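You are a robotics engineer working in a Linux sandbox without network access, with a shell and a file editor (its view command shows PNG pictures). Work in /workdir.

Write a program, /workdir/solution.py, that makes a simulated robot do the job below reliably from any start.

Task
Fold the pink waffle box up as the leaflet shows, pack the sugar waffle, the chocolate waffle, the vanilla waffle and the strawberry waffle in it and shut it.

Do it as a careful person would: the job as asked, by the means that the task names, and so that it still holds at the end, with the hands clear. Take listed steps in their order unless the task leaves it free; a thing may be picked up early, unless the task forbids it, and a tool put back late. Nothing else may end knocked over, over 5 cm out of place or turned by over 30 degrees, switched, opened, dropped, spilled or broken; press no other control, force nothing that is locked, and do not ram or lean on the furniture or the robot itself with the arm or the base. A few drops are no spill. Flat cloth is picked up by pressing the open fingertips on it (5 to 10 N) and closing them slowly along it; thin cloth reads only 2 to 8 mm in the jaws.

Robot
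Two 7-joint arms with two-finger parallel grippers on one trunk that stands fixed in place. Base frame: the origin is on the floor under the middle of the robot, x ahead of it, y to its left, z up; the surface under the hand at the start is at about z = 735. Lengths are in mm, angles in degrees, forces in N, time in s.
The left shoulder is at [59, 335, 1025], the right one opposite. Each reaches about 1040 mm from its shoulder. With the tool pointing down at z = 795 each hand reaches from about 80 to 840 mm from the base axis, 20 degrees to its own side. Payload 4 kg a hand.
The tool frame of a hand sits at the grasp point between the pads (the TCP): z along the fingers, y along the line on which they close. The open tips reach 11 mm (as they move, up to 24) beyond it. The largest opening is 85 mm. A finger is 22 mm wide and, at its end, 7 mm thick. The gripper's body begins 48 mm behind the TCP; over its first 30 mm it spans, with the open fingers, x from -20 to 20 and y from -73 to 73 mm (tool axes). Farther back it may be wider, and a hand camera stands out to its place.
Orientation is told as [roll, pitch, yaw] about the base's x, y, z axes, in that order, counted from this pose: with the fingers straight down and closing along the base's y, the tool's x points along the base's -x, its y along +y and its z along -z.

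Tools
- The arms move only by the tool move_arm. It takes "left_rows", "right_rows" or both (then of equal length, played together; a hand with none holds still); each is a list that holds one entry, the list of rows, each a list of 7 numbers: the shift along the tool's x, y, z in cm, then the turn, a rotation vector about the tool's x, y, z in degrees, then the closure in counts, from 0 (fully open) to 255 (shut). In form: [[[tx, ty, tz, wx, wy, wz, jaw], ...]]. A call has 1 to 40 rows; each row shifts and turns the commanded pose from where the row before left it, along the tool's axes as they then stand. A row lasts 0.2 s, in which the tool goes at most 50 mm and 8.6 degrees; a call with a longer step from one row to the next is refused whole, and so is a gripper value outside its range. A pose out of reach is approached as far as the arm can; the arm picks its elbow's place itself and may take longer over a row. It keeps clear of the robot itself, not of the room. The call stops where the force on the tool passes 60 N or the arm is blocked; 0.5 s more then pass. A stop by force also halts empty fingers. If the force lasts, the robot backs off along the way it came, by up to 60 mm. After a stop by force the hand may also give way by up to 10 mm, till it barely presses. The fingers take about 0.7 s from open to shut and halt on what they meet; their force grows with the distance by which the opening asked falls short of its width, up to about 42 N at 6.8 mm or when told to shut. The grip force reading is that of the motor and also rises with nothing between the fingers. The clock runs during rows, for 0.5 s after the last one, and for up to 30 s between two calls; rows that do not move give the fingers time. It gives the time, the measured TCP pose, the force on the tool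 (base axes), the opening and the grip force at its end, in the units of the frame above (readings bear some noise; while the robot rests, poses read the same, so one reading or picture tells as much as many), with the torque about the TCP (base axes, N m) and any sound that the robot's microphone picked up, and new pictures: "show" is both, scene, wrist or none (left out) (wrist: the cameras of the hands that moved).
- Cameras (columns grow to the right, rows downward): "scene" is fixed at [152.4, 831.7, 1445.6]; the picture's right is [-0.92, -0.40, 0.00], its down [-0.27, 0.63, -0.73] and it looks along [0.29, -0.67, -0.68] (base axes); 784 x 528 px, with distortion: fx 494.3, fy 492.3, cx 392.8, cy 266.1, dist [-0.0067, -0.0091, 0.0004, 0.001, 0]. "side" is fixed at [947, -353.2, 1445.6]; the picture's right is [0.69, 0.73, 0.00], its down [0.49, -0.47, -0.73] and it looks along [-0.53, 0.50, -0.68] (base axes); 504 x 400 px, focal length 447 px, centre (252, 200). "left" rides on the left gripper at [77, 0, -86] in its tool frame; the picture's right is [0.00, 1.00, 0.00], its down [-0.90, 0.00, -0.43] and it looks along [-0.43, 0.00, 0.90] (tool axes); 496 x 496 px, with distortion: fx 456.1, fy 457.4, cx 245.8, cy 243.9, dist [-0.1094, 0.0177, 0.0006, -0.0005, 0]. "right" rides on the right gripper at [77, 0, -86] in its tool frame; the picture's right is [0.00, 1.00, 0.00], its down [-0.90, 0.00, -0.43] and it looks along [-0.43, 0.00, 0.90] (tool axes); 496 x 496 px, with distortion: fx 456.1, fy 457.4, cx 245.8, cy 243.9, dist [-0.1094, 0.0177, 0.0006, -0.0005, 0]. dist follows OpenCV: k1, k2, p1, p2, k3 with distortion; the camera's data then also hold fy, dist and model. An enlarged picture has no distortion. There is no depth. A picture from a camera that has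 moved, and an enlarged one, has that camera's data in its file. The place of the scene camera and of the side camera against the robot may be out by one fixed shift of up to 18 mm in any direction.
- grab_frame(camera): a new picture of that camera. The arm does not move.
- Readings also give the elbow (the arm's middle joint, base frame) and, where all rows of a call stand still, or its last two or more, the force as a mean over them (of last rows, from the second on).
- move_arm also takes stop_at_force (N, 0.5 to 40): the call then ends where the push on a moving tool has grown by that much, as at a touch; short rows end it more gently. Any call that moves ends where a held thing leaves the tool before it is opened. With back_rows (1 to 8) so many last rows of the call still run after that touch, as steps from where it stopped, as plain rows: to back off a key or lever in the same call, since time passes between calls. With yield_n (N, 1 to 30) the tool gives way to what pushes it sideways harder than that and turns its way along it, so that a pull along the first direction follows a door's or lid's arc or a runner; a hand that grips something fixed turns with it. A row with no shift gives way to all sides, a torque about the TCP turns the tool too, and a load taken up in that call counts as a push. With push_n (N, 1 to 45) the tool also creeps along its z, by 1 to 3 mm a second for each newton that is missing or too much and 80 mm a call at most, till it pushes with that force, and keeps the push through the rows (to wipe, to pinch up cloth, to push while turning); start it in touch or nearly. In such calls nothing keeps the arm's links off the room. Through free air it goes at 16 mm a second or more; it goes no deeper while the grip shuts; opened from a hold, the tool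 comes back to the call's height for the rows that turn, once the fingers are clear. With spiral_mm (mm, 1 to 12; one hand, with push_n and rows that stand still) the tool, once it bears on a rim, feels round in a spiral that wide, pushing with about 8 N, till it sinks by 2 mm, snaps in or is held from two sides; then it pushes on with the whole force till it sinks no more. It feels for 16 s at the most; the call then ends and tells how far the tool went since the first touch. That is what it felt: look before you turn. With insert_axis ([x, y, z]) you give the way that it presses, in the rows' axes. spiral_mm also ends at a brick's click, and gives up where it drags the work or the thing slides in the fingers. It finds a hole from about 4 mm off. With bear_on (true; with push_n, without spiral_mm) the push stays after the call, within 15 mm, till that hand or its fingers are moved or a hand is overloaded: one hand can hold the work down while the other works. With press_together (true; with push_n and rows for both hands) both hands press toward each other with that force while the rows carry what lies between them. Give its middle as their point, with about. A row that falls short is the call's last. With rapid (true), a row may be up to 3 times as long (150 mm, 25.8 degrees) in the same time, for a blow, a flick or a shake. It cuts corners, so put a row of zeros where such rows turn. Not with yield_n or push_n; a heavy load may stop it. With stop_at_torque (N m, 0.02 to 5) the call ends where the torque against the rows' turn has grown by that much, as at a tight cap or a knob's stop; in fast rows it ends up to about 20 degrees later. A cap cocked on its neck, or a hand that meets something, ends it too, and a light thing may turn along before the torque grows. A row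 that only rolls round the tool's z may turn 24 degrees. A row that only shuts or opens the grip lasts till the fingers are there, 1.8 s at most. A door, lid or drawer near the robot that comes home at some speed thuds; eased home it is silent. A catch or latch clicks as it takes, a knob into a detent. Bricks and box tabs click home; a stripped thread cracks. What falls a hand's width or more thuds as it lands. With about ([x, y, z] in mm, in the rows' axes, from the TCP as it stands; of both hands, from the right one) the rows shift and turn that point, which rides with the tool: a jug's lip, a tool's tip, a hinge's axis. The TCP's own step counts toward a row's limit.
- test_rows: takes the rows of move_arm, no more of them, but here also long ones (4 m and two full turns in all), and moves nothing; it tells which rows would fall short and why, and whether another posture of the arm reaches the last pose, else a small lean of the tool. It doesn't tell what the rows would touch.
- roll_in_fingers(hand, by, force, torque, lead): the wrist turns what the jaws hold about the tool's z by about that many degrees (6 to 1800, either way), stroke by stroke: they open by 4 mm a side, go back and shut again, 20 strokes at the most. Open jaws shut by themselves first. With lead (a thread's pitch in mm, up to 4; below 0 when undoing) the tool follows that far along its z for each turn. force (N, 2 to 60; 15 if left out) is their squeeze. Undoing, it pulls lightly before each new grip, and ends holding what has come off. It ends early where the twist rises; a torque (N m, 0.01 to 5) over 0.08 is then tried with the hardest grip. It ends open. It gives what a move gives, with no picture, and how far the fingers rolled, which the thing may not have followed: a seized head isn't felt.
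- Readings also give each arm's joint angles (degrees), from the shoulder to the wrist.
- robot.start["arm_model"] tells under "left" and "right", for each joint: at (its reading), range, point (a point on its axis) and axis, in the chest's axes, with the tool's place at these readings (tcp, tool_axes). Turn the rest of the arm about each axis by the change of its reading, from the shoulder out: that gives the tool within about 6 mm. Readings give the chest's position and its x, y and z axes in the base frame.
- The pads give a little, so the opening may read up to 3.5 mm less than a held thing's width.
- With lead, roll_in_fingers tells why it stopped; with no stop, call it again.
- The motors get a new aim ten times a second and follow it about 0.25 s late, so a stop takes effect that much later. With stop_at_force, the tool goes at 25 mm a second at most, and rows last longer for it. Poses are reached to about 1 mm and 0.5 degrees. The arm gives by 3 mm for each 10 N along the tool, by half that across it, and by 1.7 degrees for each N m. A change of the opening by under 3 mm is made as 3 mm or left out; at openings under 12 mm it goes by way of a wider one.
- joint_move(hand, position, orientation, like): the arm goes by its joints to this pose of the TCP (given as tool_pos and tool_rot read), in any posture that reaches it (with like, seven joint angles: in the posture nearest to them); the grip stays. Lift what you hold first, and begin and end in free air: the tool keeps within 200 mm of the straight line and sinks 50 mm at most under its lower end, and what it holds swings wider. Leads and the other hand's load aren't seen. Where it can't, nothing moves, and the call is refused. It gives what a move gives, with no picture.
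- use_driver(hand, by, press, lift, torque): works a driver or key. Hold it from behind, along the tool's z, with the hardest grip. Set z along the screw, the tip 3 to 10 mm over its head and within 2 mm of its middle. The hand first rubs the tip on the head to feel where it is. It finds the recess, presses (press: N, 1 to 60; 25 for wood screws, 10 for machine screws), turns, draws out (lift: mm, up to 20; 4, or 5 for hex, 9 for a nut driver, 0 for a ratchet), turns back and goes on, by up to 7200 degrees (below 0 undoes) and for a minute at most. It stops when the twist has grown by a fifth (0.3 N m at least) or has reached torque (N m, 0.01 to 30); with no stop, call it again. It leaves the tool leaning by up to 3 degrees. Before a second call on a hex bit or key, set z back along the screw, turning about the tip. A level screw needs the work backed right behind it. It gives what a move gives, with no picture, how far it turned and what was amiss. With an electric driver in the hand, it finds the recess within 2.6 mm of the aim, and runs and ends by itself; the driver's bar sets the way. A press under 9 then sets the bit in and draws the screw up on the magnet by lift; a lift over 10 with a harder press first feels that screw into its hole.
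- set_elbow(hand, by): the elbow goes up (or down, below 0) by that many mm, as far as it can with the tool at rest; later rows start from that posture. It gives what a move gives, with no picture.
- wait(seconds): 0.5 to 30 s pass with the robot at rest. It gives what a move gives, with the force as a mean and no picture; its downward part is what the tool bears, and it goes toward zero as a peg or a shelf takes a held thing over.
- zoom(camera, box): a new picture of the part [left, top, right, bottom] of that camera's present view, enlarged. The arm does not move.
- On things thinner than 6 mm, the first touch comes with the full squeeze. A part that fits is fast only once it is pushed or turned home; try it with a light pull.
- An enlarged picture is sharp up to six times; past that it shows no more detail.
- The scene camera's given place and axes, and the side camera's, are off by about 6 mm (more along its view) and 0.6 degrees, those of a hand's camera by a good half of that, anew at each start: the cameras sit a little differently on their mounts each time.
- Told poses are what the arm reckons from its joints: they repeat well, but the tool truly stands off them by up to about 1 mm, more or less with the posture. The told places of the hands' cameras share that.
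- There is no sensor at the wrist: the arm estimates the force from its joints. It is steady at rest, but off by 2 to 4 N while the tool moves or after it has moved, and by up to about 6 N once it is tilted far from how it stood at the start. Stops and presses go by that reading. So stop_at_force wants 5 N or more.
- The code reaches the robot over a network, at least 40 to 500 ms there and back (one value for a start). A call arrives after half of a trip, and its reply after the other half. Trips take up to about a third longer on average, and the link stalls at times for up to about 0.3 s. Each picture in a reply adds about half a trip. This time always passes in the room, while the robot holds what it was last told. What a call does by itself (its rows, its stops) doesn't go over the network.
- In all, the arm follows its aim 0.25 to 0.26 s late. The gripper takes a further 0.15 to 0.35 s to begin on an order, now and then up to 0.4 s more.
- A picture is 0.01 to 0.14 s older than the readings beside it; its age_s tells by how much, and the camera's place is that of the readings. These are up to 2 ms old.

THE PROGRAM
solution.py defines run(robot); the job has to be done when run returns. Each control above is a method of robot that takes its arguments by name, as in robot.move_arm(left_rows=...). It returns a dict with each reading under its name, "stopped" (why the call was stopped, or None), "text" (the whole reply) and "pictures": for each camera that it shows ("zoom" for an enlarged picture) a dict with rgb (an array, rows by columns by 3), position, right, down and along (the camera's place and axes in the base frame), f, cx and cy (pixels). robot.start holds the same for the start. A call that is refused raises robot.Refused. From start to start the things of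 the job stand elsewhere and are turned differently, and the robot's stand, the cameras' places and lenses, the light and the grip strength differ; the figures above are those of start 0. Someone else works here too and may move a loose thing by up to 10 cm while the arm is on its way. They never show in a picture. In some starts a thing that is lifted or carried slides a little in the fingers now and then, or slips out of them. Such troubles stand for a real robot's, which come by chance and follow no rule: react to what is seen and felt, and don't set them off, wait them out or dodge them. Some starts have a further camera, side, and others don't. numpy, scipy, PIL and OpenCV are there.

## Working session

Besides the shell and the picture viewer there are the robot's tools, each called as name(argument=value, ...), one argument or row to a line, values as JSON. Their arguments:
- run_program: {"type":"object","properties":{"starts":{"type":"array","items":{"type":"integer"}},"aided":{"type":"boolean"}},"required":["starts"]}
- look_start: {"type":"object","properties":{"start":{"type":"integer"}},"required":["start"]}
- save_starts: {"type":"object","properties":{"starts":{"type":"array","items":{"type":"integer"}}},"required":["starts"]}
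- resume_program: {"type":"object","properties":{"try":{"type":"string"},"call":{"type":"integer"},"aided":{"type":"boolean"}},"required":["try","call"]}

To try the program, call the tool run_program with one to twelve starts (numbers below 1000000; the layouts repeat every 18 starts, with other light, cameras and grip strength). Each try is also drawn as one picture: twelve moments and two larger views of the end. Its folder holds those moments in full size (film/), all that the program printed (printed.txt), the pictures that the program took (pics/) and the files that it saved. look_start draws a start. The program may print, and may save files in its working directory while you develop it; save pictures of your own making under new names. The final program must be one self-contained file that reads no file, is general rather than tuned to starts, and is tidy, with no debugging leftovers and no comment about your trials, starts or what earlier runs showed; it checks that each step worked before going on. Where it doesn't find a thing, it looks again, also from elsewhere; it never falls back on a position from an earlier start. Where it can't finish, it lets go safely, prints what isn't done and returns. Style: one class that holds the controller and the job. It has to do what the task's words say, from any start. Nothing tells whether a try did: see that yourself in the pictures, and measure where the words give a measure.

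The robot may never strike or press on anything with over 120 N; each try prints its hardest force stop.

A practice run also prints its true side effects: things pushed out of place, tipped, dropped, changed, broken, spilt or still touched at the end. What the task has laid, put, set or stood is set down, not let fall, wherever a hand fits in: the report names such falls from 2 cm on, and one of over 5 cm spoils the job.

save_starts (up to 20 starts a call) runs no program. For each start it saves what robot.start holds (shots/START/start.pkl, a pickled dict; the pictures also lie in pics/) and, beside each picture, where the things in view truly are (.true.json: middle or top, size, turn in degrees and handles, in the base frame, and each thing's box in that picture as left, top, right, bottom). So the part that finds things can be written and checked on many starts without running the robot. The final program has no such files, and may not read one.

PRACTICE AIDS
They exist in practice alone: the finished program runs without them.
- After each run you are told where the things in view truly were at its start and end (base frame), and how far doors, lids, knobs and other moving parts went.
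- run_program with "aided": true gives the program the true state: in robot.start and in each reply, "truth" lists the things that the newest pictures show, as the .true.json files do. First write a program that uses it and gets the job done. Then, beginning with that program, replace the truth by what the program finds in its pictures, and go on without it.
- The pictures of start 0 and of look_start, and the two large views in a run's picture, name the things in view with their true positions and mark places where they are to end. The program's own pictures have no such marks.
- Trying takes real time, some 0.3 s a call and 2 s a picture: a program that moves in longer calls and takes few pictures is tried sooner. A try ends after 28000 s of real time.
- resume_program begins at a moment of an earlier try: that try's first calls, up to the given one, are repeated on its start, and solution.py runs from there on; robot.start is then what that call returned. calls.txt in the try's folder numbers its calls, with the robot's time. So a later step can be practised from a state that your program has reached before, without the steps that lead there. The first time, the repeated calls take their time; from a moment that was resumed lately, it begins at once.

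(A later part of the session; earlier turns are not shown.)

run_program(
  starts=[4034,4001,4010,4072,4086,4063],
  aided=true,
)

```text
start 4034: the program ran to its end; ended at 763 s after 478 calls; force stops 0; side effects: none; picture: runs/080_start4034/film.png
truly, at the start (base frame, mm): pink waffle box middle [400.0, 254.0, 736.0], turned 9.0 degrees; sugar waffle middle [446.0, -116.0, 749.0], turned 158.0 degrees; pink waffle box inside top [400.0, 255.0, 737.0], turned 9.0 degrees; chocolate waffle middle [415.0, -185.0, 749.0], turned 153.0 degrees; vanilla waffle middle [551.0, -163.0, 749.0], turned 155.0 degrees; strawberry waffle middle [520.0, -232.0, 749.0], turned 159.0 degrees; waffle tray middle [483.0, -174.0, 741.0], turned 66.0 degrees; pink waffle box right side middle [529.0, 274.0, 736.0], turned to 0.0 degrees (shut 90.0, open 0.0); pink waffle box right front ear middle [547.0, 164.0, 736.0], turned to -0.0 degrees (shut 90.0, open 0.0); pink waffle box front wall middle [418.0, 145.0, 736.0], turned to -0.0 degrees (shut 90.0, open 0.0); pink waffle box right back ear middle [511.0, 382.0, 736.0], turned to 0.0 degrees (shut 90.0, open 0.0); pink waffle box wall top middle [422.0, 118.0, 736.0], turned to -0.0 degrees (shut 90.0, open 0.0); pink waffle box back wall middle [383.0, 362.0, 736.0], turned to -0.0 degrees (shut 90.0, open 0.0); pink waffle box inner wall middle [426.0, 92.0, 736.0], turned to -0.0 degrees (shut 90.0, open 0.0); pink waffle box left side middle [271.0, 233.0, 736.0], turned to 0.0 degrees (shut 90.0, open 0.0); waffle box leaflet middle [783.0, 182.0, 868.0], turned -90.0 degrees
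truly, at the end (base frame, mm): pink waffle box middle [489.0, 72.0, 736.0], turned 0.0 degrees; pink waffle box inside top [489.0, 73.0, 737.0], turned 0.0 degrees; pink waffle box wall top middle [489.0, -11.0, 785.0], turned to 83.2 degrees (shut 90.0, open 0.0); pink waffle box front wall middle [489.0, -14.0, 761.0], turned to 89.5 degrees (shut 90.0, open 0.0); pink waffle box inner wall middle [489.0, -8.0, 762.0], turned to 95.9 degrees (shut 90.0, open 0.0); pink waffle box lid flap middle [489.0, -4.0, 758.0], turned to 85.1 degrees (shut 90.0, open 0.0); pink waffle box lid middle [489.0, 78.0, 782.0], turned to 94.6 degrees (shut 90.0, open 0.0); pink waffle box left lid wing middle [387.0, 75.0, 762.0], turned to 89.8 degrees (shut 90.0, open 0.0); pink waffle box left side middle [383.0, 72.0, 761.0], turned to 89.6 degrees (shut 90.0, open 0.0); pink waffle box right lid wing middle [591.0, 76.0, 762.0], turned to 89.5 degrees (shut 90.0, open 0.0); pink waffle box right side middle [595.0, 72.0, 761.0], turned to 89.9 degrees (shut 90.0, open 0.0); waffle tray middle [483.0, -174.0, 741.0], turned 66.0 degrees; pink waffle box back wall middle [489.0, 159.0, 761.0], turned to 87.6 degrees (shut 90.0, open 0.0); waffle box leaflet middle [783.0, 182.0, 868.0], turned -90.0 degrees
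truly, parts that move: pink waffle box right side turns from 90 (shut) to 0 (open) degrees: 0 at the start, 0 to 139.6 on the way, 89.9 at the end; pink waffle box right front ear turns from 90 (shut) to 0 (open) degrees: -0 at the start, -7.9 to 146.8 on the way, 89.6 at the end; pink waffle box front wall turns from 90 (shut) to 0 (open) degrees: -0 at the start, -0 to 91.7 on the way, 89.5 at the end; pink waffle box right back ear turns from 90 (shut) to 0 (open) degrees: 0 at the start, -7.8 to 145.3 on the way, 89.4 at the end; pink waffle box wall top turns from 90 (shut) to 0 (open) degrees: -0 at the start, -0 to 99.7 on the way, 83.2 at the end; pink waffle box back wall turns from 90 (shut) to 0 (open) degrees: -0 at the start, -0.1 to 91 on the way, 87.6 at the end; pink waffle box inner wall turns from 90 (shut) to 0 (open) degrees: -0 at the start, -0 to 108.1 on the way, 95.9 at the end; pink waffle box left side turns from 90 (shut) to 0 (open) degrees: 0 at the start, 0 to 139.7 on the way, 89.6 at the end
Trying again: the waffle is not where it should be.
ALL DONE, clicks 2

start 4001: the program ran to its end; ended at 877 s after 483 calls; force stops 0; side effects: none; picture: runs/080_start4001/film.png
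truly, at the start (base frame, mm): pink waffle box middle [349.0, 253.0, 736.0], turned -7.0 degrees; sugar waffle middle [437.0, -159.0, 749.0], turned 56.0 degrees; pink waffle box inside top [350.0, 255.0, 737.0], turned -7.0 degrees; chocolate waffle middle [376.0, -114.0, 749.0], turned 51.0 degrees; vanilla waffle middle [369.0, -251.0, 749.0], turned 53.0 degrees; strawberry waffle middle [308.0, -206.0, 749.0], turned 57.0 degrees; pink waffle box right back ear middle [492.0, 345.0, 736.0], turned to 0.0 degrees (shut 90.0, open 0.0); pink waffle box right side middle [479.0, 237.0, 736.0], turned to 0.0 degrees (shut 90.0, open 0.0); waffle tray middle [372.0, -182.0, 741.0], turned -36.0 degrees; pink waffle box right lid wing middle [497.0, 455.0, 736.0], turned to 0.0 degrees (shut 90.0, open 0.0); waffle box leaflet middle [739.0, 102.0, 868.0], turned -87.0 degrees; pink waffle box right front ear middle [465.0, 126.0, 736.0], turned to -0.0 degrees (shut 90.0, open 0.0); pink waffle box back wall middle [363.0, 362.0, 736.0], turned to -0.0 degrees (shut 90.0, open 0.0); pink waffle box lid middle [376.0, 467.0, 736.0], turned to 0.0 degrees (shut 90.0, open 0.0); pink waffle box front wall middle [335.0, 144.0, 736.0], turned to -0.0 degrees (shut 90.0, open 0.0); pink waffle box wall top middle [332.0, 117.0, 736.0], turned to -0.0 degrees (shut 90.0, open 0.0)
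truly, at the end (base frame, mm): pink waffle box middle [489.0, 83.0, 736.0], turned 0.0 degrees; pink waffle box inside top [489.0, 84.0, 737.0], turned 0.0 degrees; pink waffle box wall top middle [489.0, 0.0, 785.0], turned to 83.3 degrees (shut 90.0, open 0.0); pink waffle box front wall middle [489.0, -3.0, 761.0], turned to 89.5 degrees (shut 90.0, open 0.0); pink waffle box inner wall middle [489.0, 3.0, 762.0], turned to 95.8 degrees (shut 90.0, open 0.0); pink waffle box lid flap middle [489.0, 7.0, 758.0], turned to 85.1 degrees (shut 90.0, open 0.0); pink waffle box lid middle [489.0, 89.0, 782.0], turned to 94.7 degrees (shut 90.0, open 0.0); pink waffle box right lid wing middle [592.0, 86.0, 762.0], turned to 89.1 degrees (shut 90.0, open 0.0); pink waffle box left lid wing middle [387.0, 87.0, 762.0], turned to 90.3 degrees (shut 90.0, open 0.0); pink waffle box right side middle [595.0, 83.0, 761.0], turned to 90.4 degrees (shut 90.0, open 0.0); pink waffle box left side middle [383.0, 83.0, 761.0], turned to 89.6 degrees (shut 90.0, open 0.0); pink waffle box back wall middle [489.0, 169.0, 761.0], turned to 87.6 degrees (shut 90.0, open 0.0); waffle tray middle [372.0, -182.0, 741.0], turned -36.0 degrees; waffle box leaflet middle [739.0, 102.0, 868.0], turned -87.0 degrees
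truly, parts that move: pink waffle box right back ear turns from 90 (shut) to 0 (open) degrees: 0 at the start, -7.6 to 149.3 on the way, 89.5 at the end; pink waffle box right side turns from 90 (shut) to 0 (open) degrees: 0 at the start, 0 to 139.5 on the way, 90.4 at the end; pink waffle box right lid wing turns from 90 (shut) to 0 (open) degrees: 0 at the start, 0 to 151.6 on the way, 89.1 at the end; pink waffle box right front ear turns from 90 (shut) to 0 (open) degrees: -0 at the start, -7.7 to 146.3 on the way, 89.6 at the end; pink waffle box back wall turns from 90 (shut) to 0 (open) degrees: -0 at the start, -0.2 to 91 on the way, 87.6 at the end; pink waffle box lid turns from 90 (shut) to 0 (open) degrees: 0 at the start, -0.8 to 94.7 on the way, 94.7 at the end; pink waffle box front wall turns from 90 (shut) to 0 (open) degrees: -0 at the start, -0 to 90.3 on the way, 89.5 at the end; pink waffle box wall top turns from 90 (shut) to 0 (open) degrees: -0 at the start, -0 to 89.4 on the way, 83.3 at the end
Trying again: a waffle has slipped out of the fingers.
ALL DONE, clicks 2

start 4010: the program ran to its end; ended at 523 s after 299 calls; force stops 0; side effects: none; picture: runs/080_start4010/film.png
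truly, at the start (base frame, mm): pink waffle box middle [423.0, 200.0, 736.0], turned -26.0 degrees; sugar waffle middle [478.0, -133.0, 749.0], turned 70.0 degrees; pink waffle box inside top [424.0, 202.0, 737.0], turned -26.0 degrees; chocolate waffle middle [408.0, -105.0, 749.0], turned 65.0 degrees; vanilla waffle middle [435.0, -239.0, 749.0], turned 67.0 degrees; strawberry waffle middle [365.0, -210.0, 749.0], turned 71.0 degrees; waffle tray middle [422.0, -172.0, 741.0], turned -22.0 degrees; pink waffle box right side middle [541.0, 144.0, 736.0], turned to 0.0 degrees (shut 90.0, open 0.0); pink waffle box right back ear middle [588.0, 243.0, 736.0], turned to 0.0 degrees (shut 90.0, open 0.0); pink waffle box right front ear middle [493.0, 43.0, 736.0], turned to -0.0 degrees (shut 90.0, open 0.0); pink waffle box back wall middle [471.0, 300.0, 736.0], turned to -0.0 degrees (shut 90.0, open 0.0); pink waffle box front wall middle [376.0, 101.0, 736.0], turned to -0.0 degrees (shut 90.0, open 0.0); waffle box leaflet middle [783.0, 145.0, 868.0], turned -79.0 degrees; pink waffle box wall top middle [364.0, 77.0, 736.0], turned to -0.0 degrees (shut 90.0, open 0.0); pink waffle box inner wall middle [353.0, 53.0, 736.0], turned to -0.0 degrees (shut 90.0, open 0.0); pink waffle box right lid wing middle [627.0, 345.0, 736.0], turned to 0.0 degrees (shut 90.0, open 0.0)
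truly, at the end (base frame, mm): pink waffle box middle [472.0, 245.0, 736.0], turned 3.0 degrees; sugar waffle middle [478.0, -133.0, 749.0], turned 70.0 degrees; pink waffle box inside top [472.0, 247.0, 738.0], turned 3.0 degrees; chocolate waffle middle [408.0, -105.0, 749.0], turned 65.0 degrees; vanilla waffle middle [435.0, -239.0, 749.0], turned 67.0 degrees; strawberry waffle middle [365.0, -210.0, 749.0], turned 71.0 degrees; pink waffle box inner wall middle [477.0, 151.0, 790.0], turned to 72.6 degrees (shut 90.0, open 0.0); pink waffle box wall top middle [478.0, 130.0, 778.0], turned to 31.0 degrees (shut 90.0, open 0.0); pink waffle box front wall middle [477.0, 145.0, 756.0], turned to 52.1 degrees (shut 90.0, open 0.0); pink waffle box right front ear middle [557.0, 164.0, 764.0], turned to 85.3 degrees (shut 90.0, open 0.0); pink waffle box left front ear middle [396.0, 157.0, 764.0], turned to 86.7 degrees (shut 90.0, open 0.0); pink waffle box lid middle [462.0, 461.0, 736.0], turned to 0.0 degrees (shut 90.0, open 0.0); pink waffle box lid flap middle [457.0, 562.0, 736.0], turned to 0.0 degrees (shut 90.0, open 0.0); pink waffle box right side middle [582.0, 251.0, 760.0], turned to 81.8 degrees (shut 90.0, open 0.0); pink waffle box left side middle [363.0, 240.0, 760.0], turned to 82.6 degrees (shut 90.0, open 0.0); pink waffle box back wall middle [467.0, 355.0, 736.0], turned to -0.0 degrees (shut 90.0, open 0.0)
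truly, parts that move: pink waffle box right side turns from 90 (shut) to 0 (open) degrees: 0 at the start, 0 to 138.3 on the way, 81.8 at the end; pink waffle box right back ear turns from 90 (shut) to 0 (open) degrees: 0 at the start, -5.2 to 148.9 on the way, 85.9 at the end; pink waffle box right front ear turns from 90 (shut) to 0 (open) degrees: -0 at the start, -5.2 to 146.9 on the way, 85.3 at the end; pink waffle box back wall turns from 90 (shut) to 0 (open) degrees: -0 at the start, -0 to 2.3 on the way, -0 at the end; pink waffle box front wall turns from 90 (shut) to 0 (open) degrees: -0 at the start, -0 to 91 on the way, 52.1 at the end; pink waffle box wall top turns from 90 (shut) to 0 (open) degrees: -0 at the start, -0 to 73.3 on the way, 31 at the end; pink waffle box inner wall turns from 90 (shut) to 0 (open) degrees: -0 at the start, -0 to 122.1 on the way, 72.6 at the end; pink waffle box right lid wing turns from 90 (shut) to 0 (open) degrees: 0 at the start, 0 to 0 on the way, 0 at the end
Trying again: the inner wall's tabs have not clicked home.
Trying again: the inner wall's tabs have not clicked home.
Trying again: the fingers met something at the front wall.
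Trying again: the inner wall's tabs have not clicked home.
TROUBLE the step 'front wall' did not succeed

start 4072: the program ran to its end; ended at 831 s after 449 calls; force stops 0; side effects: none; picture: runs/080_start4072/film.png
truly, at the start (base frame, mm): pink waffle box middle [415.0, 73.0, 736.0], turned -7.0 degrees; sugar waffle middle [476.0, -308.0, 749.0], turned 18.0 degrees; pink waffle box inside top [416.0, 74.0, 737.0], turned -7.0 degrees; chocolate waffle middle [455.0, -235.0, 749.0], turned 13.0 degrees; vanilla waffle middle [366.0, -340.0, 749.0], turned 15.0 degrees; strawberry waffle middle [346.0, -266.0, 749.0], turned 19.0 degrees; waffle box leaflet middle [733.0, 135.0, 868.0], turned -93.0 degrees; pink waffle box right side middle [545.0, 57.0, 736.0], turned to 0.0 degrees (shut 90.0, open 0.0); pink waffle box right front ear middle [531.0, -54.0, 736.0], turned to -0.0 degrees (shut 90.0, open 0.0); pink waffle box front wall middle [402.0, -36.0, 736.0], turned to -0.0 degrees (shut 90.0, open 0.0); pink waffle box right back ear middle [558.0, 165.0, 736.0], turned to 0.0 degrees (shut 90.0, open 0.0); pink waffle box wall top middle [399.0, -63.0, 736.0], turned to -0.0 degrees (shut 90.0, open 0.0); pink waffle box inner wall middle [395.0, -90.0, 736.0], turned to -0.0 degrees (shut 90.0, open 0.0); pink waffle box back wall middle [429.0, 182.0, 736.0], turned to -0.0 degrees (shut 90.0, open 0.0); waffle tray middle [411.0, -287.0, 741.0], turned -74.0 degrees; pink waffle box right lid wing middle [563.0, 275.0, 736.0], turned to 0.0 degrees (shut 90.0, open 0.0)
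truly, at the end (base frame, mm): pink waffle box middle [446.0, -58.0, 736.0], turned 1.0 degrees; pink waffle box inside top [446.0, -56.0, 737.0], turned 1.0 degrees; pink waffle box wall top middle [447.0, -141.0, 785.0], turned to 83.7 degrees (shut 90.0, open 0.0); pink waffle box front wall middle [447.0, -144.0, 761.0], turned to 89.4 degrees (shut 90.0, open 0.0); pink waffle box inner wall middle [447.0, -138.0, 762.0], turned to 95.4 degrees (shut 90.0, open 0.0); pink waffle box lid flap middle [447.0, -134.0, 758.0], turned to 85.1 degrees (shut 90.0, open 0.0); pink waffle box lid middle [446.0, -52.0, 782.0], turned to 94.7 degrees (shut 90.0, open 0.0); waffle tray middle [411.0, -287.0, 741.0], turned -74.0 degrees; pink waffle box left lid wing middle [344.0, -55.0, 762.0], turned to 90.6 degrees (shut 90.0, open 0.0); pink waffle box right lid wing middle [548.0, -53.0, 762.0], turned to 90.4 degrees (shut 90.0, open 0.0); pink waffle box left side middle [339.0, -59.0, 761.0], turned to 89.6 degrees (shut 90.0, open 0.0); pink waffle box right side middle [552.0, -57.0, 761.0], turned to 90.2 degrees (shut 90.0, open 0.0); pink waffle box back wall middle [445.0, 29.0, 761.0], turned to 87.6 degrees (shut 90.0, open 0.0); waffle box leaflet middle [733.0, 135.0, 868.0], turned -93.0 degrees
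truly, parts that move: pink waffle box right side turns from 90 (shut) to 0 (open) degrees: 0 at the start, 0 to 138.9 on the way, 90.2 at the end; pink waffle box right front ear turns from 90 (shut) to 0 (open) degrees: -0 at the start, -6.5 to 146 on the way, 89.6 at the end; pink waffle box front wall turns from 90 (shut) to 0 (open) degrees: -0 at the start, -0 to 90.6 on the way, 89.4 at the end; pink waffle box right back ear turns from 90 (shut) to 0 (open) degrees: 0 at the start, -6.5 to 146.1 on the way, 89.5 at the end; pink waffle box wall top turns from 90 (shut) to 0 (open) degrees: -0 at the start, -0 to 99.7 on the way, 83.7 at the end; pink waffle box inner wall turns from 90 (shut) to 0 (open) degrees: -0 at the start, -0 to 108 on the way, 95.4 at the end; pink waffle box back wall turns from 90 (shut) to 0 (open) degrees: -0 at the start, -0 to 91 on the way, 87.6 at the end; pink waffle box right lid wing turns from 90 (shut) to 0 (open) degrees: 0 at the start, 0 to 153.3 on the way, 90.4 at the end
ALL DONE, clicks 2

start 4086: the program ran to its end; ended at 777 s after 452 calls; force stops 0; side effects: none; picture: runs/080_start4086/film.png
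truly, at the start (base frame, mm): pink waffle box middle [414.0, 246.0, 736.0], turned -14.0 degrees; sugar waffle middle [491.0, -230.0, 749.0], turned -38.0 degrees; pink waffle box inside top [414.0, 248.0, 737.0], turned -14.0 degrees; chocolate waffle middle [540.0, -171.0, 749.0], turned -43.0 degrees; vanilla waffle middle [404.0, -157.0, 749.0], turned -41.0 degrees; strawberry waffle middle [452.0, -98.0, 749.0], turned -37.0 degrees; pink waffle box right side middle [541.0, 214.0, 736.0], turned to 0.0 degrees (shut 90.0, open 0.0); pink waffle box right front ear middle [513.0, 106.0, 736.0], turned to -0.0 degrees (shut 90.0, open 0.0); pink waffle box front wall middle [387.0, 139.0, 736.0], turned to -0.0 degrees (shut 90.0, open 0.0); waffle tray middle [472.0, -164.0, 741.0], turned -130.0 degrees; pink waffle box right back ear middle [567.0, 320.0, 736.0], turned to 0.0 degrees (shut 90.0, open 0.0); pink waffle box wall top middle [380.0, 113.0, 736.0], turned to -0.0 degrees (shut 90.0, open 0.0); pink waffle box inner wall middle [374.0, 87.0, 736.0], turned to -0.0 degrees (shut 90.0, open 0.0); pink waffle box back wall middle [441.0, 353.0, 736.0], turned to -0.0 degrees (shut 90.0, open 0.0); waffle box leaflet middle [789.0, 128.0, 868.0], turned -86.0 degrees; pink waffle box left side middle [287.0, 278.0, 736.0], turned to 0.0 degrees (shut 90.0, open 0.0)
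truly, at the end (base frame, mm): pink waffle box middle [486.0, 97.0, 736.0], turned 0.0 degrees; pink waffle box inside top [486.0, 99.0, 737.0], turned 0.0 degrees; pink waffle box wall top middle [486.0, 14.0, 785.0], turned to 82.9 degrees (shut 90.0, open 0.0); pink waffle box front wall middle [486.0, 11.0, 761.0], turned to 89.5 degrees (shut 90.0, open 0.0); pink waffle box inner wall middle [486.0, 17.0, 762.0], turned to 96.2 degrees (shut 90.0, open 0.0); pink waffle box lid flap middle [486.0, 22.0, 758.0], turned to 85.1 degrees (shut 90.0, open 0.0); pink waffle box lid middle [486.0, 104.0, 782.0], turned to 94.7 degrees (shut 90.0, open 0.0); pink waffle box left lid wing middle [384.0, 102.0, 762.0], turned to 90.4 degrees (shut 90.0, open 0.0); pink waffle box right lid wing middle [589.0, 100.0, 762.0], turned to 89.0 degrees (shut 90.0, open 0.0); pink waffle box left side middle [380.0, 98.0, 761.0], turned to 89.6 degrees (shut 90.0, open 0.0); pink waffle box right side middle [592.0, 96.0, 761.0], turned to 90.1 degrees (shut 90.0, open 0.0); pink waffle box back wall middle [487.0, 184.0, 761.0], turned to 87.6 degrees (shut 90.0, open 0.0); waffle tray middle [472.0, -164.0, 741.0], turned -130.0 degrees; waffle box leaflet middle [789.0, 128.0, 868.0], turned -86.0 degrees
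truly, parts that move: pink waffle box right side turns from 90 (shut) to 0 (open) degrees: 0 at the start, 0 to 139.6 on the way, 90.1 at the end; pink waffle box right front ear turns from 90 (shut) to 0 (open) degrees: -0 at the start, -7.8 to 145.8 on the way, 89.6 at the end; pink waffle box front wall turns from 90 (shut) to 0 (open) degrees: -0 at the start, -0 to 90.8 on the way, 89.5 at the end; pink waffle box right back ear turns from 90 (shut) to 0 (open) degrees: 0 at the start, -7.8 to 150.9 on the way, 89.5 at the end; pink waffle box wall top turns from 90 (shut) to 0 (open) degrees: -0 at the start, -0 to 99.6 on the way, 82.9 at the end; pink waffle box inner wall turns from 90 (shut) to 0 (open) degrees: -0 at the start, -0 to 107.8 on the way, 96.2 at the end; pink waffle box back wall turns from 90 (shut) to 0 (open) degrees: -0 at the start, -0.2 to 91 on the way, 87.6 at the end; pink waffle box left side turns from 90 (shut) to 0 (open) degrees: 0 at the start, 0 to 139.1 on the way, 89.6 at the end
ALL DONE, clicks 2

start 4063: the program ran to its end; ended at 876 s after 454 calls; force stops 0; side effects: none; picture: runs/080_start4063/film.png
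truly, at the start (base frame, mm): pink waffle box middle [428.0, 208.0, 736.0], turned 12.0 degrees; sugar waffle middle [447.0, -195.0, 749.0], turned -66.0 degrees; pink waffle box inside top [428.0, 210.0, 737.0], turned 12.0 degrees; chocolate waffle middle [517.0, -167.0, 749.0], turned -71.0 degrees; vanilla waffle middle [405.0, -89.0, 749.0], turned -69.0 degrees; strawberry waffle middle [475.0, -61.0, 749.0], turned -65.0 degrees; waffle tray middle [461.0, -128.0, 741.0], turned -158.0 degrees; pink waffle box right side middle [556.0, 235.0, 736.0], turned to 0.0 degrees (shut 90.0, open 0.0); pink waffle box right front ear middle [579.0, 126.0, 736.0], turned to -0.0 degrees (shut 90.0, open 0.0); pink waffle box front wall middle [451.0, 100.0, 736.0], turned to -0.0 degrees (shut 90.0, open 0.0); pink waffle box wall top middle [457.0, 74.0, 736.0], turned to -0.0 degrees (shut 90.0, open 0.0); pink waffle box inner wall middle [462.0, 48.0, 736.0], turned to -0.0 degrees (shut 90.0, open 0.0); pink waffle box right back ear middle [533.0, 342.0, 736.0], turned to 0.0 degrees (shut 90.0, open 0.0); pink waffle box back wall middle [406.0, 316.0, 736.0], turned to -0.0 degrees (shut 90.0, open 0.0); waffle box leaflet middle [786.0, 79.0, 868.0], turned -86.0 degrees; pink waffle box left side middle [301.0, 181.0, 736.0], turned to 0.0 degrees (shut 90.0, open 0.0)
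truly, at the end (base frame, mm): pink waffle box inside top [484.0, 124.0, 737.0], turned -2.0 degrees; pink waffle box wall top middle [480.0, 39.0, 785.0], turned to 84.0 degrees (shut 90.0, open 0.0); pink waffle box front wall middle [480.0, 37.0, 761.0], turned to 89.4 degrees (shut 90.0, open 0.0); pink waffle box inner wall middle [481.0, 43.0, 762.0], turned to 95.1 degrees (shut 90.0, open 0.0); pink waffle box lid flap middle [481.0, 47.0, 758.0], turned to 85.1 degrees (shut 90.0, open 0.0); pink waffle box lid middle [484.0, 129.0, 782.0], turned to 94.7 degrees (shut 90.0, open 0.0); pink waffle box left lid wing middle [382.0, 130.0, 762.0], turned to 90.2 degrees (shut 90.0, open 0.0); pink waffle box right lid wing middle [587.0, 121.0, 762.0], turned to 89.3 degrees (shut 90.0, open 0.0); pink waffle box left side middle [378.0, 127.0, 761.0], turned to 89.6 degrees (shut 90.0, open 0.0); pink waffle box right side middle [590.0, 118.0, 761.0], turned to 90.1 degrees (shut 90.0, open 0.0); pink waffle box back wall middle [488.0, 209.0, 761.0], turned to 87.6 degrees (shut 90.0, open 0.0); waffle tray middle [461.0, -128.0, 741.0], turned -158.0 degrees; waffle box leaflet middle [786.0, 79.0, 868.0], turned -86.0 degrees
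truly, parts that move: pink waffle box right side turns from 90 (shut) to 0 (open) degrees: 0 at the start, 0 to 138.8 on the way, 90.1 at the end; pink waffle box right front ear turns from 90 (shut) to 0 (open) degrees: -0 at the start, -6.2 to 148 on the way, 89.6 at the end; pink waffle box front wall turns from 90 (shut) to 0 (open) degrees: -0 at the start, -0 to 90.8 on the way, 89.4 at the end; pink waffle box wall top turns from 90 (shut) to 0 (open) degrees: -0 at the start, -0 to 84 on the way, 84 at the end; pink waffle box inner wall turns from 90 (shut) to 0 (open) degrees: -0 at the start, -0 to 108.4 on the way, 95.1 at the end; pink waffle box right back ear turns from 90 (shut) to 0 (open) degrees: 0 at the start, -6.1 to 147.7 on the way, 89.4 at the end; pink waffle box back wall turns from 90 (shut) to 0 (open) degrees: -0 at the start, -0 to 90.9 on the way, 87.6 at the end; pink waffle box left side turns from 90 (shut) to 0 (open) degrees: 0 at the start, 0 to 140.4 on the way, 89.6 at the end
ALL DONE, clicks 2
```

```bash
cd /workdir && cat src/d_fold.py; sed -n 60,200p src/b_arm.py
```

```text
    # ---------------------------------------------------------------- folding

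    def flap_poses(self, hinge, outward, yaw, opening):
        """Gives a function for the poses of a hand that works on a flap with the sides of its two fingers.

        Its arguments: how far the fingers' near sides stand out from the crease, the height of their tips,
        by how much the first finger is higher than the second, and by how much it is nearer to the crease.
        """
        outward = turn(UP, self.box[2]) @ [*outward, 0.0]
        along = np.cross(UP, outward)
        span = opening + PAD_THICKNESS

        def pose(out, height, higher=0.0, nearer=0.0):
            axes = turn(outward, np.degrees(higher / span)) @ turn(UP, np.degrees(nearer / span)) @ self.axes(yaw)
            point = self.at(*hinge, height) + outward * (out + PAD_HALF_WIDTH)
            return point - tip_reach(opening) * axes[:, 2], axes

        return pose, outward

    def catch_edge(self, hand, pose, outward, length, opening, push=9.0, height=70.0):
        """Gets the fingers' sides behind the edge of a flap that lies flat on the table.

        One finger bears on the edge and lifts it by friction; then the other, still down on the table,
        takes the edge over well above its tip. Gives the table's height, the edge's distance from the
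        crease, and the rows of that handover.
        """
        lead = 5.0
        self.travel(hand, *pose(length + 10, 5.0, -0.8, lead), opening, height)
        free = self.force(hand)
        self.move(hand, [pose(length + 10, -5.0, -0.8, lead)], step=2.5, stop_at_force=6.0)
        floor = self.pose(hand)[0][2] - pose(length + 10, 0.0, -0.8, lead)[0][2] - 0.4
        out = length + lead / 2 - push * GIVE_SIDEWAYS
        self.move(hand, [pose(length + 8, floor, -0.8, lead), pose(out, floor, -0.8, lead)], step=2.5)
        for _ in range(2):
            missing = push - (self.force(hand) - free) @ outward
            if abs(missing) < 2.0:
                break
            out -= np.clip(missing * GIVE_SIDEWAYS, -4, 4)
            self.move(hand, [pose(out, floor, -0.8, lead)], step=2.5)
        way = [pose(out - 0.4 * t, floor + 3.5 * t, -0.8 + 7 * t, lead) for t in np.linspace(0.25, 1, 4)]
        way += [pose(out - 0.4, floor + 3.5, 6.2, lead * t) for t in np.linspace(0.5, -1, 4)]
        way += [pose(out - 1.0 - 0.5 * t, floor + 3.5 + 2.5 * t, 6.2 * (1 - t), -lead) for t in np.linspace(0.33, 1, 3)]
        return floor, out - lead / 2 + push * GIVE_SIDEWAYS, way

    def fold_flap(self, hand, hinge, outward, length, angle, yaw, opening=70.0, dwell=7.0):
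        """Folds a flat flap over to this angle and keeps it there till the crease has set."""
        pose, outward = self.flap_poses(hinge, outward, yaw, opening)
        floor, edge, way = self.catch_edge(hand, pose, outward, length, opening)
        overlap = 9.0
        for a in np.arange(25.0, 86.0, 6.0):
            squeeze = np.interp(a, [25, 45, 85], [6.5, 5.0, 1.0])
            way.append(pose(length * cos(a) + (edge - length) - squeeze, floor + length * sin(a) - overlap))
        radius = length - overlap - 2
        over = [pose(radius * cos(a) + (edge - length) - 1.0 * sin(a), floor + 1 + radius * sin(a) + 0.5 * cos(a))
                for a in np.linspace(92, angle, 2 + int((angle - 92) / 8))]
        self.move(hand, way + over)
        self.rest(dwell)
        self.move(hand, over[::-2] + [pose(18.0, floor + radius), pose(18.0, floor + length + 12)])

    def fold_ear(self, hand, side, end, axes):
        """Swings an ear inward with one finger, while the other backs its side wall from outside."""
        angle = 146.0

        def pose(a, opening, gap=0.0):
            pushing = min(1.0, a / 90.0)
            inward = 40 * sin(a) - (gap + 10.0) * (1 - pushing) - PAD_THICKNESS * (a <= 90) * pushing
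            along = 40 * cos(a) + PAD_HALF_WIDTH * pushing
            middle = self.at(side * (HALF_X - inward + opening / 2), end * (EAR_Y + along), 17.0)
            return (*self.tip_at(middle, axes, opening), opening)

        def backed(a):
            return max(40 * sin(a) + 2.0, 16.0)

        self.travel(hand, *pose(0.0, 22.0, 14.0), height=70.0)
        way = [pose(a, 22.0) for a in (0.0, 15.0, 30.0)] + [pose(30.0, opening) for opening in (29.0, 36.0, 43.0, 50.0, 50.0)]
        way += [pose(a, 50.0) for a in np.linspace(45, 105, 5)]
        way += [pose(a, backed(a) + 6 * (angle - a) / (angle - 105)) for a in np.linspace(105, angle, 5)[1:]]
        self.move(hand, way)
        self.rest(4.5)
        self.move(hand, [pose(120.0, 50.0), pose(100.0, 50.0), pose(80.0, 50.0), pose(62.0, 50.0)])

    def raise_front(self, hand):
        """Lifts the front wall, with the rim and the inner wall that hang on it, off the table and stands it up."""
        length, opening = WALL + RIM + INNER, 60.0
        pose, outward = self.flap_poses((0, -HALF_Y), (0, -1), -90.0, opening)
        floor, edge, way = self.catch_edge(hand, pose, outward, length, opening, push=7.0)
        for a in np.arange(11.0, 88.0, 4.0):
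            radius = np.interp(a, [10, 30], [length - 1, length - 3])
            squeeze = np.interp(a, [10, 45, 85], [5.0, 4.0, 1.0])
            overlap = np.interp(a, [10, 50, 85], [9.0, 11.0, 18.0])
            way.append(pose(radius * cos(a) + (edge - length) - squeeze, floor + radius * sin(a) - overlap))
        self.move(hand, way)
        self.rest(2.0)
        self.move(hand, [pose(40.0, 70.0), pose(100.0, 55.0), pose(115.0, 55.0)], step=20.0)

    def straddle(self, outer, height, opening, lean=0.0):
        """The pose of a hand across the front wall, given the y of its outer finger's pad."""
        return (*self.tip_at(self.at(0, outer + opening / 2 * cos(lean), height), self.axes(0, -8, lean), opening), opening)

    def roll_front(self, hand):
        """Rolls the inner wall over the ears with one finger, till the other has come down outside the front wall."""
        self.move(hand, [self.straddle(-236.0, 55.0, 46.0)])
        way = [self.straddle(-196.0, 62.0, 46.0), self.straddle(-164.0, 74.0, 46.0)]
        way += [self.straddle(-129 + 38 * cos(a) - PAD_THICKNESS, 51 + 33 * sin(a), 46.0) for a in np.linspace(95, 0, 9)]
        self.move(hand, way, step=12.0)

    def regain_front(self, hand):
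        """Stands a rolled front wall that has sprung back up again, with one finger over its inner wall."""
        self.travel(hand, *self.straddle(-175.0, 20.0, 40.0, -35.0), height=70.0)
        way = [self.straddle(-125.0, 20.0, 40.0, -35.0), self.straddle(-88.0, 32.0, 40.0, -35.0)]
        self.move(hand, way + [self.straddle(-88.0, 32.0, 40.0, lean) for lean in np.linspace(-30, 0, 7)], step=8.0)

    def pinch_front(self, hand):
        """Pinches the inner wall against the front wall.

        First the hand rises, so that the tabs ride over the floor; then it pinches again as it sinks, so that they enter their slots.
        """
        outer = -HALF_Y - CARD / 2
        place, axes = self.aim[hand]
        way = [(np.r_[place[:2], self.straddle(outer, 36.0, 46.0)[0][2]], axes), self.straddle(outer, 30.0, 38.0)]
        for _ in range(3):
            if not self.move(hand, way + [self.straddle(outer, 8.0, 38.0)], step=5.0, stop_at_force=22.0):
                raise RuntimeError("the fingers met something at the front wall")
            way = [self.straddle(outer, 8.0, opening) for opening in np.linspace(34, 4, 7)]
            self.move(hand, way + [self.straddle(outer + 2.0, height, 4.0) for height in (8, 8, 10, 12, 14, 16, 16, 16)])
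            if self.reading[hand + "_width"] < 10.5:
                break
            way = [self.straddle(outer, 16.0, 38.0)] * 4
        way = [self.straddle(outer - 6.0, height, 20.0) for height in (16, 16, 16, 16, 25, 34, 34, 30)]
        self.move(hand, way + [self.straddle(outer + 2.0, height, 4.0) for height in (26, 22, 18, 14, 10, 6, 6)])
        place, axes = self.pose(hand)
        self.move(hand, [(place, axes)] * 2 + [(place, axes, 30.0)] * 4 + [self.straddle(outer - 11.0, 80.0, 30.0)])

    def lock_front(self, hand):
        """Presses the rim down, till the inner wall's two tabs have clicked into their slots; that squares the sides."""
        over = self.tip_at(self.at(0, -HALF_Y + RIM / 2, WALL + 13), self.axes(0), 0.0)
        self.travel(hand, *over, 0.0, height=70.0)
        self.move(hand, [over] * 3)
        for depth in (17.0, 12.0):
            if self.clicks < 2:
                self.shift(hand, -depth * UP, step=3.0, stop_at_force=25.0)
        self.move(hand, [over], step=15.0)
        if self.clicks < 2:
            raise RuntimeError("the inner wall's tabs have not clicked home")
        self.angles.update(dict.fromkeys(("far wall", "near wall", "far front ear", "near front ear"), 89.5))

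    def make_wall(self, side):
        self.hold(RIGHT, -70 if side > 0 else 30, 0, self.axes(-90, 0, -20), against=(0 if side > 0 else 3, 0))
        self.fold_flap(LEFT, (side * HALF_X, 0), (side, 0), WALL, 140.0, 0.0)

    def make_ears(self, end):
        """Swings in those of the two ears at this end of the box that are not yet in."""
        if end > 0:
            self.hold(RIGHT, 0, -35, self.axes(-90, 0, -20), push=20.0)
        else:
            self.hold(LEFT, 0, 88, self.axes(0, 10), push=20.0)
        for side, name in ((1, "far"), (-1, "near")):
            if end > 0 and self.angles[name + " back ear"] < 60.0:
                self.fold_ear(LEFT, side, end, self.axes(90))
            if end < 0 and self.angles[name + " front ear"] < 60.0:
                self.fold_ear(RIGHT, side, end, self.axes(-90, 0, -12 if side > 0 else 0))

    def make_front(self):
        self.hold(LEFT, 0, 88, self.axes(0, 10))
        self.clicks = 0
        if self.angles["rim"] + self.angles["inner wall"] < 50.0:
            self.raise_front(RIGHT)
            self.roll_front(RIGHT)
        elif self.angles["front wall"] < 70.0:
            self.regain_front(RIGHT)
        else:
            self.travel(RIGHT, *self.straddle(-97.5, 62.0, 46.0), height=70.0)
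        self.pinch_front(RIGHT)
        self.lock_front(RIGHT)

            if reply["stopped"] or "out of reach" in reply["text"]:
                self.aim[hand] = self.pose(hand)
                slid = re.search(r"row (\d+).*held thing", reply["stopped"] or "")
                if not slid:
                    return False
                return self.move(hand, poses[first + int(slid[1]):] or poses[-1:], step, **options)
        return True

    def shift(self, hand, by, step=45.0, **options):
        place, axes = self.aim[hand]
        return self.move(hand, [(place + by, axes)], step, **options)

    def rest(self, seconds):
        self.reading = self.robot.wait(seconds=seconds)

    def travel(self, hand, goal, goal_axes, opening=None, height=130.0):
        """Rises to this height over the table, crosses over, turning the way the wrist allows, and comes down."""
        place, axes = self.aim[hand]
        level = TABLE + height + tip_reach(0.0)
        start = np.array([place[0], place[1], max(place[2], level)])
        end = np.array([goal[0], goal[1], max(goal[2], level)])
        first, last = attitude_of(axes), attitude_of(goal_axes)
        first[0], last[0] = MIDDLE_YAW[hand] + wrap(np.array([first[0], last[0]]) - MIDDLE_YAW[hand])
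        count = int(max(np.linalg.norm(end - start) / 44, np.linalg.norm(last - first) / 7.8)) + 1
        way = [(start + t * (end - start), attitude(*(first + t * (last - first)))) for t in np.linspace(0, 1, count + 1)]
        opening = self.opening[hand] if opening is None else opening
        way = [way[0]] + [(*pose, opening) for pose in way[1:] + [(goal, goal_axes)]]
        if not self.move(hand, way):
            raise RuntimeError(f"the {hand} hand did not get to its place")

    def swing_to(self, hand, goal, goal_axes):
        """Goes by the joints to a pose in free air, into a posture with the elbow outward and room for the wrist to turn."""
        mirror = 1.0 if hand == RIGHT else -1.0
        bearing = mirror * np.degrees(np.arctan2(*(goal - self.shoulder[hand])[1::-1]))
        like = [bearing - 20.0, 35.0, -30.0, 85.0, 15.0, 65.0, min(160.0 + mirror * attitude_of(goal_axes)[0] - bearing, 165.0)]
        orientation = Rotation.from_matrix(goal_axes @ TOOL_DOWN).as_euler("xyz", degrees=True)
        try:
            self.reading = self.robot.joint_move(hand=hand, position=goal.tolist(), orientation=orientation.tolist(), like=[*map(float, like)])
        except self.robot.Refused:
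            self.travel(hand, goal, goal_axes)
        self.aim[hand] = self.pose(hand)

    # ---------------------------------------------------------------- box frame

    def at(self, x, y, z):
        """A point of the box frame in the base frame."""
        return np.array([*self.box[:2], TABLE]) + self.along(x, y, z)

    def along(self, x, y, z):
        """A vector of the box frame in the base frame."""
        return turn(UP, self.box[2]) @ [x, y, z]

    def axes(self, yaw, lean_x=0.0, lean_y=0.0):
        """An attitude that is told in the box frame."""
        return turn(UP, self.box[2]) @ attitude(yaw, lean_x, lean_y)

    @staticmethod
    def tip_at(point, axes, opening):
        """The TCP pose that puts the middle between the fingertips over a point, their lowest corner at its height."""
        drop = PAD_HALF_WIDTH * abs(axes[2, 0]) + (opening / 2 + PAD_THICKNESS) * abs(axes[2, 1])
        return point + drop * UP - tip_reach(opening) * axes[:, 2], axes

    def confirm_box(self):
        """Refines the box's pose from new views; it must not have changed much."""
        before = self.box
        if not self.locate_box(self.take()) or np.linalg.norm(self.box - before) > 12.0:
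            raise RuntimeError("the box is not where it was")

    def approach(self, hand, goal, goal_axes, opening, height=70.0):
        """Travels to over a pose at the box, higher if its floor is raised, and comes down if the box is still there."""
        height += HALF_Y * sin(self.angles["floor"])
        self.travel(hand, np.array([*goal[:2], TABLE + height + tip_reach(0.0)]), goal_axes, opening, height)
        self.confirm_box()
        if not self.move(hand, [(goal, goal_axes)]):
            raise RuntimeError(f"the {hand} hand met something over the box")

    def hold(self, hand, x, y, axes, push=34.0, against=(0.0, 0.0), height=70.0, level=CARD):
        """Presses the card on the table with both fingertips, till that hand is lifted off.

        The arm pushes sideways as it gives; that push is taken out, or turned against the one to come.
        """
        self.approach(hand, *self.tip_at(self.at(x, y, level + 3), axes, FULL_OPENING), FULL_OPENING, height)
        free = self.force(hand)
        most = min(push, PRESSING_MOMENT / np.linalg.norm((self.aim[hand][0] - self.shoulder[hand])[:2]))
        for push in (float(most), 0.8 * float(most)):
            press = dict(push_n=push, bear_on=True, insert_axis=[float(v) for v in -UP @ axes])
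            self.move(hand, [self.aim[hand]] * 4, **press)
            sideways = (self.force(hand) - free - self.along(*against, 0.0)) * [1, 1, 0]
            if self.move(hand, [(self.aim[hand][0] + GIVE_SIDEWAYS * sideways, axes)] * 3, **press):
                break
        self.relief[hand] = GIVE_DOWN * push * UP - GIVE_SIDEWAYS * sideways
        self.confirm_box()
        if (self.force(hand) - free)[2] < 0.4 * push:
            raise RuntimeError(f"the {hand} hand does not hold the box down")

    def lift_off(self, hand):
        """Unloads a hand that presses along the way it was loaded, so that it drags nothing, and lifts it."""
        start = self.pose(hand)[0]
        place, axes = self.aim[hand]
        eased = place + self.relief.pop(hand, 0.0)
        self.move(hand, [(eased, axes), (eased + 25.0 * UP, axes)], step=10.0)
        for _ in range(2):
            self.aim[hand] = self.pose(hand)
            if self.aim[hand][0][2] > start[2] + 12:
                break
            self.shift(hand, 25.0 * UP, step=12.5)
        self.aim[hand] = self.pose(hand)

    def drag(self, handle, goal):
        """Takes the box by a standing wall and slides it to a new pose (x, y, yaw)."""
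        hand, x, y, yaw, tips = handle
        axes = self.axes(yaw)
        place = self.tip_at(self.at(x, y, tips), axes, 0.0)[0]
        over = place + 4.0 * np.sign(self.along(x, y, 0.0) @ axes[:, 1]) * axes[:, 1]
        self.approach(hand, over, axes, 45.0)
        self.move(hand, [(over, axes, 20.0), (place, axes, 0.0)] + [(place, axes)] * 4)
        origin = self.at(0, 0, 0)
        change = np.r_[goal[:2] - self.box[:2], 0.0]
        swing = wrap(goal[2] - self.box[2])
        way = [(origin + t * change + turn(UP, t * swing) @ (place - origin), turn(UP, t * swing) @ axes)
               for t in np.linspace(0, 1, 2 + int(max(np.linalg.norm(change) / 20, abs(swing) / 4)))]
        self.box = np.array(goal, float)
        self.move(hand, way + way[-1:] + [(*way[-1], 45.0)] * 4)
```

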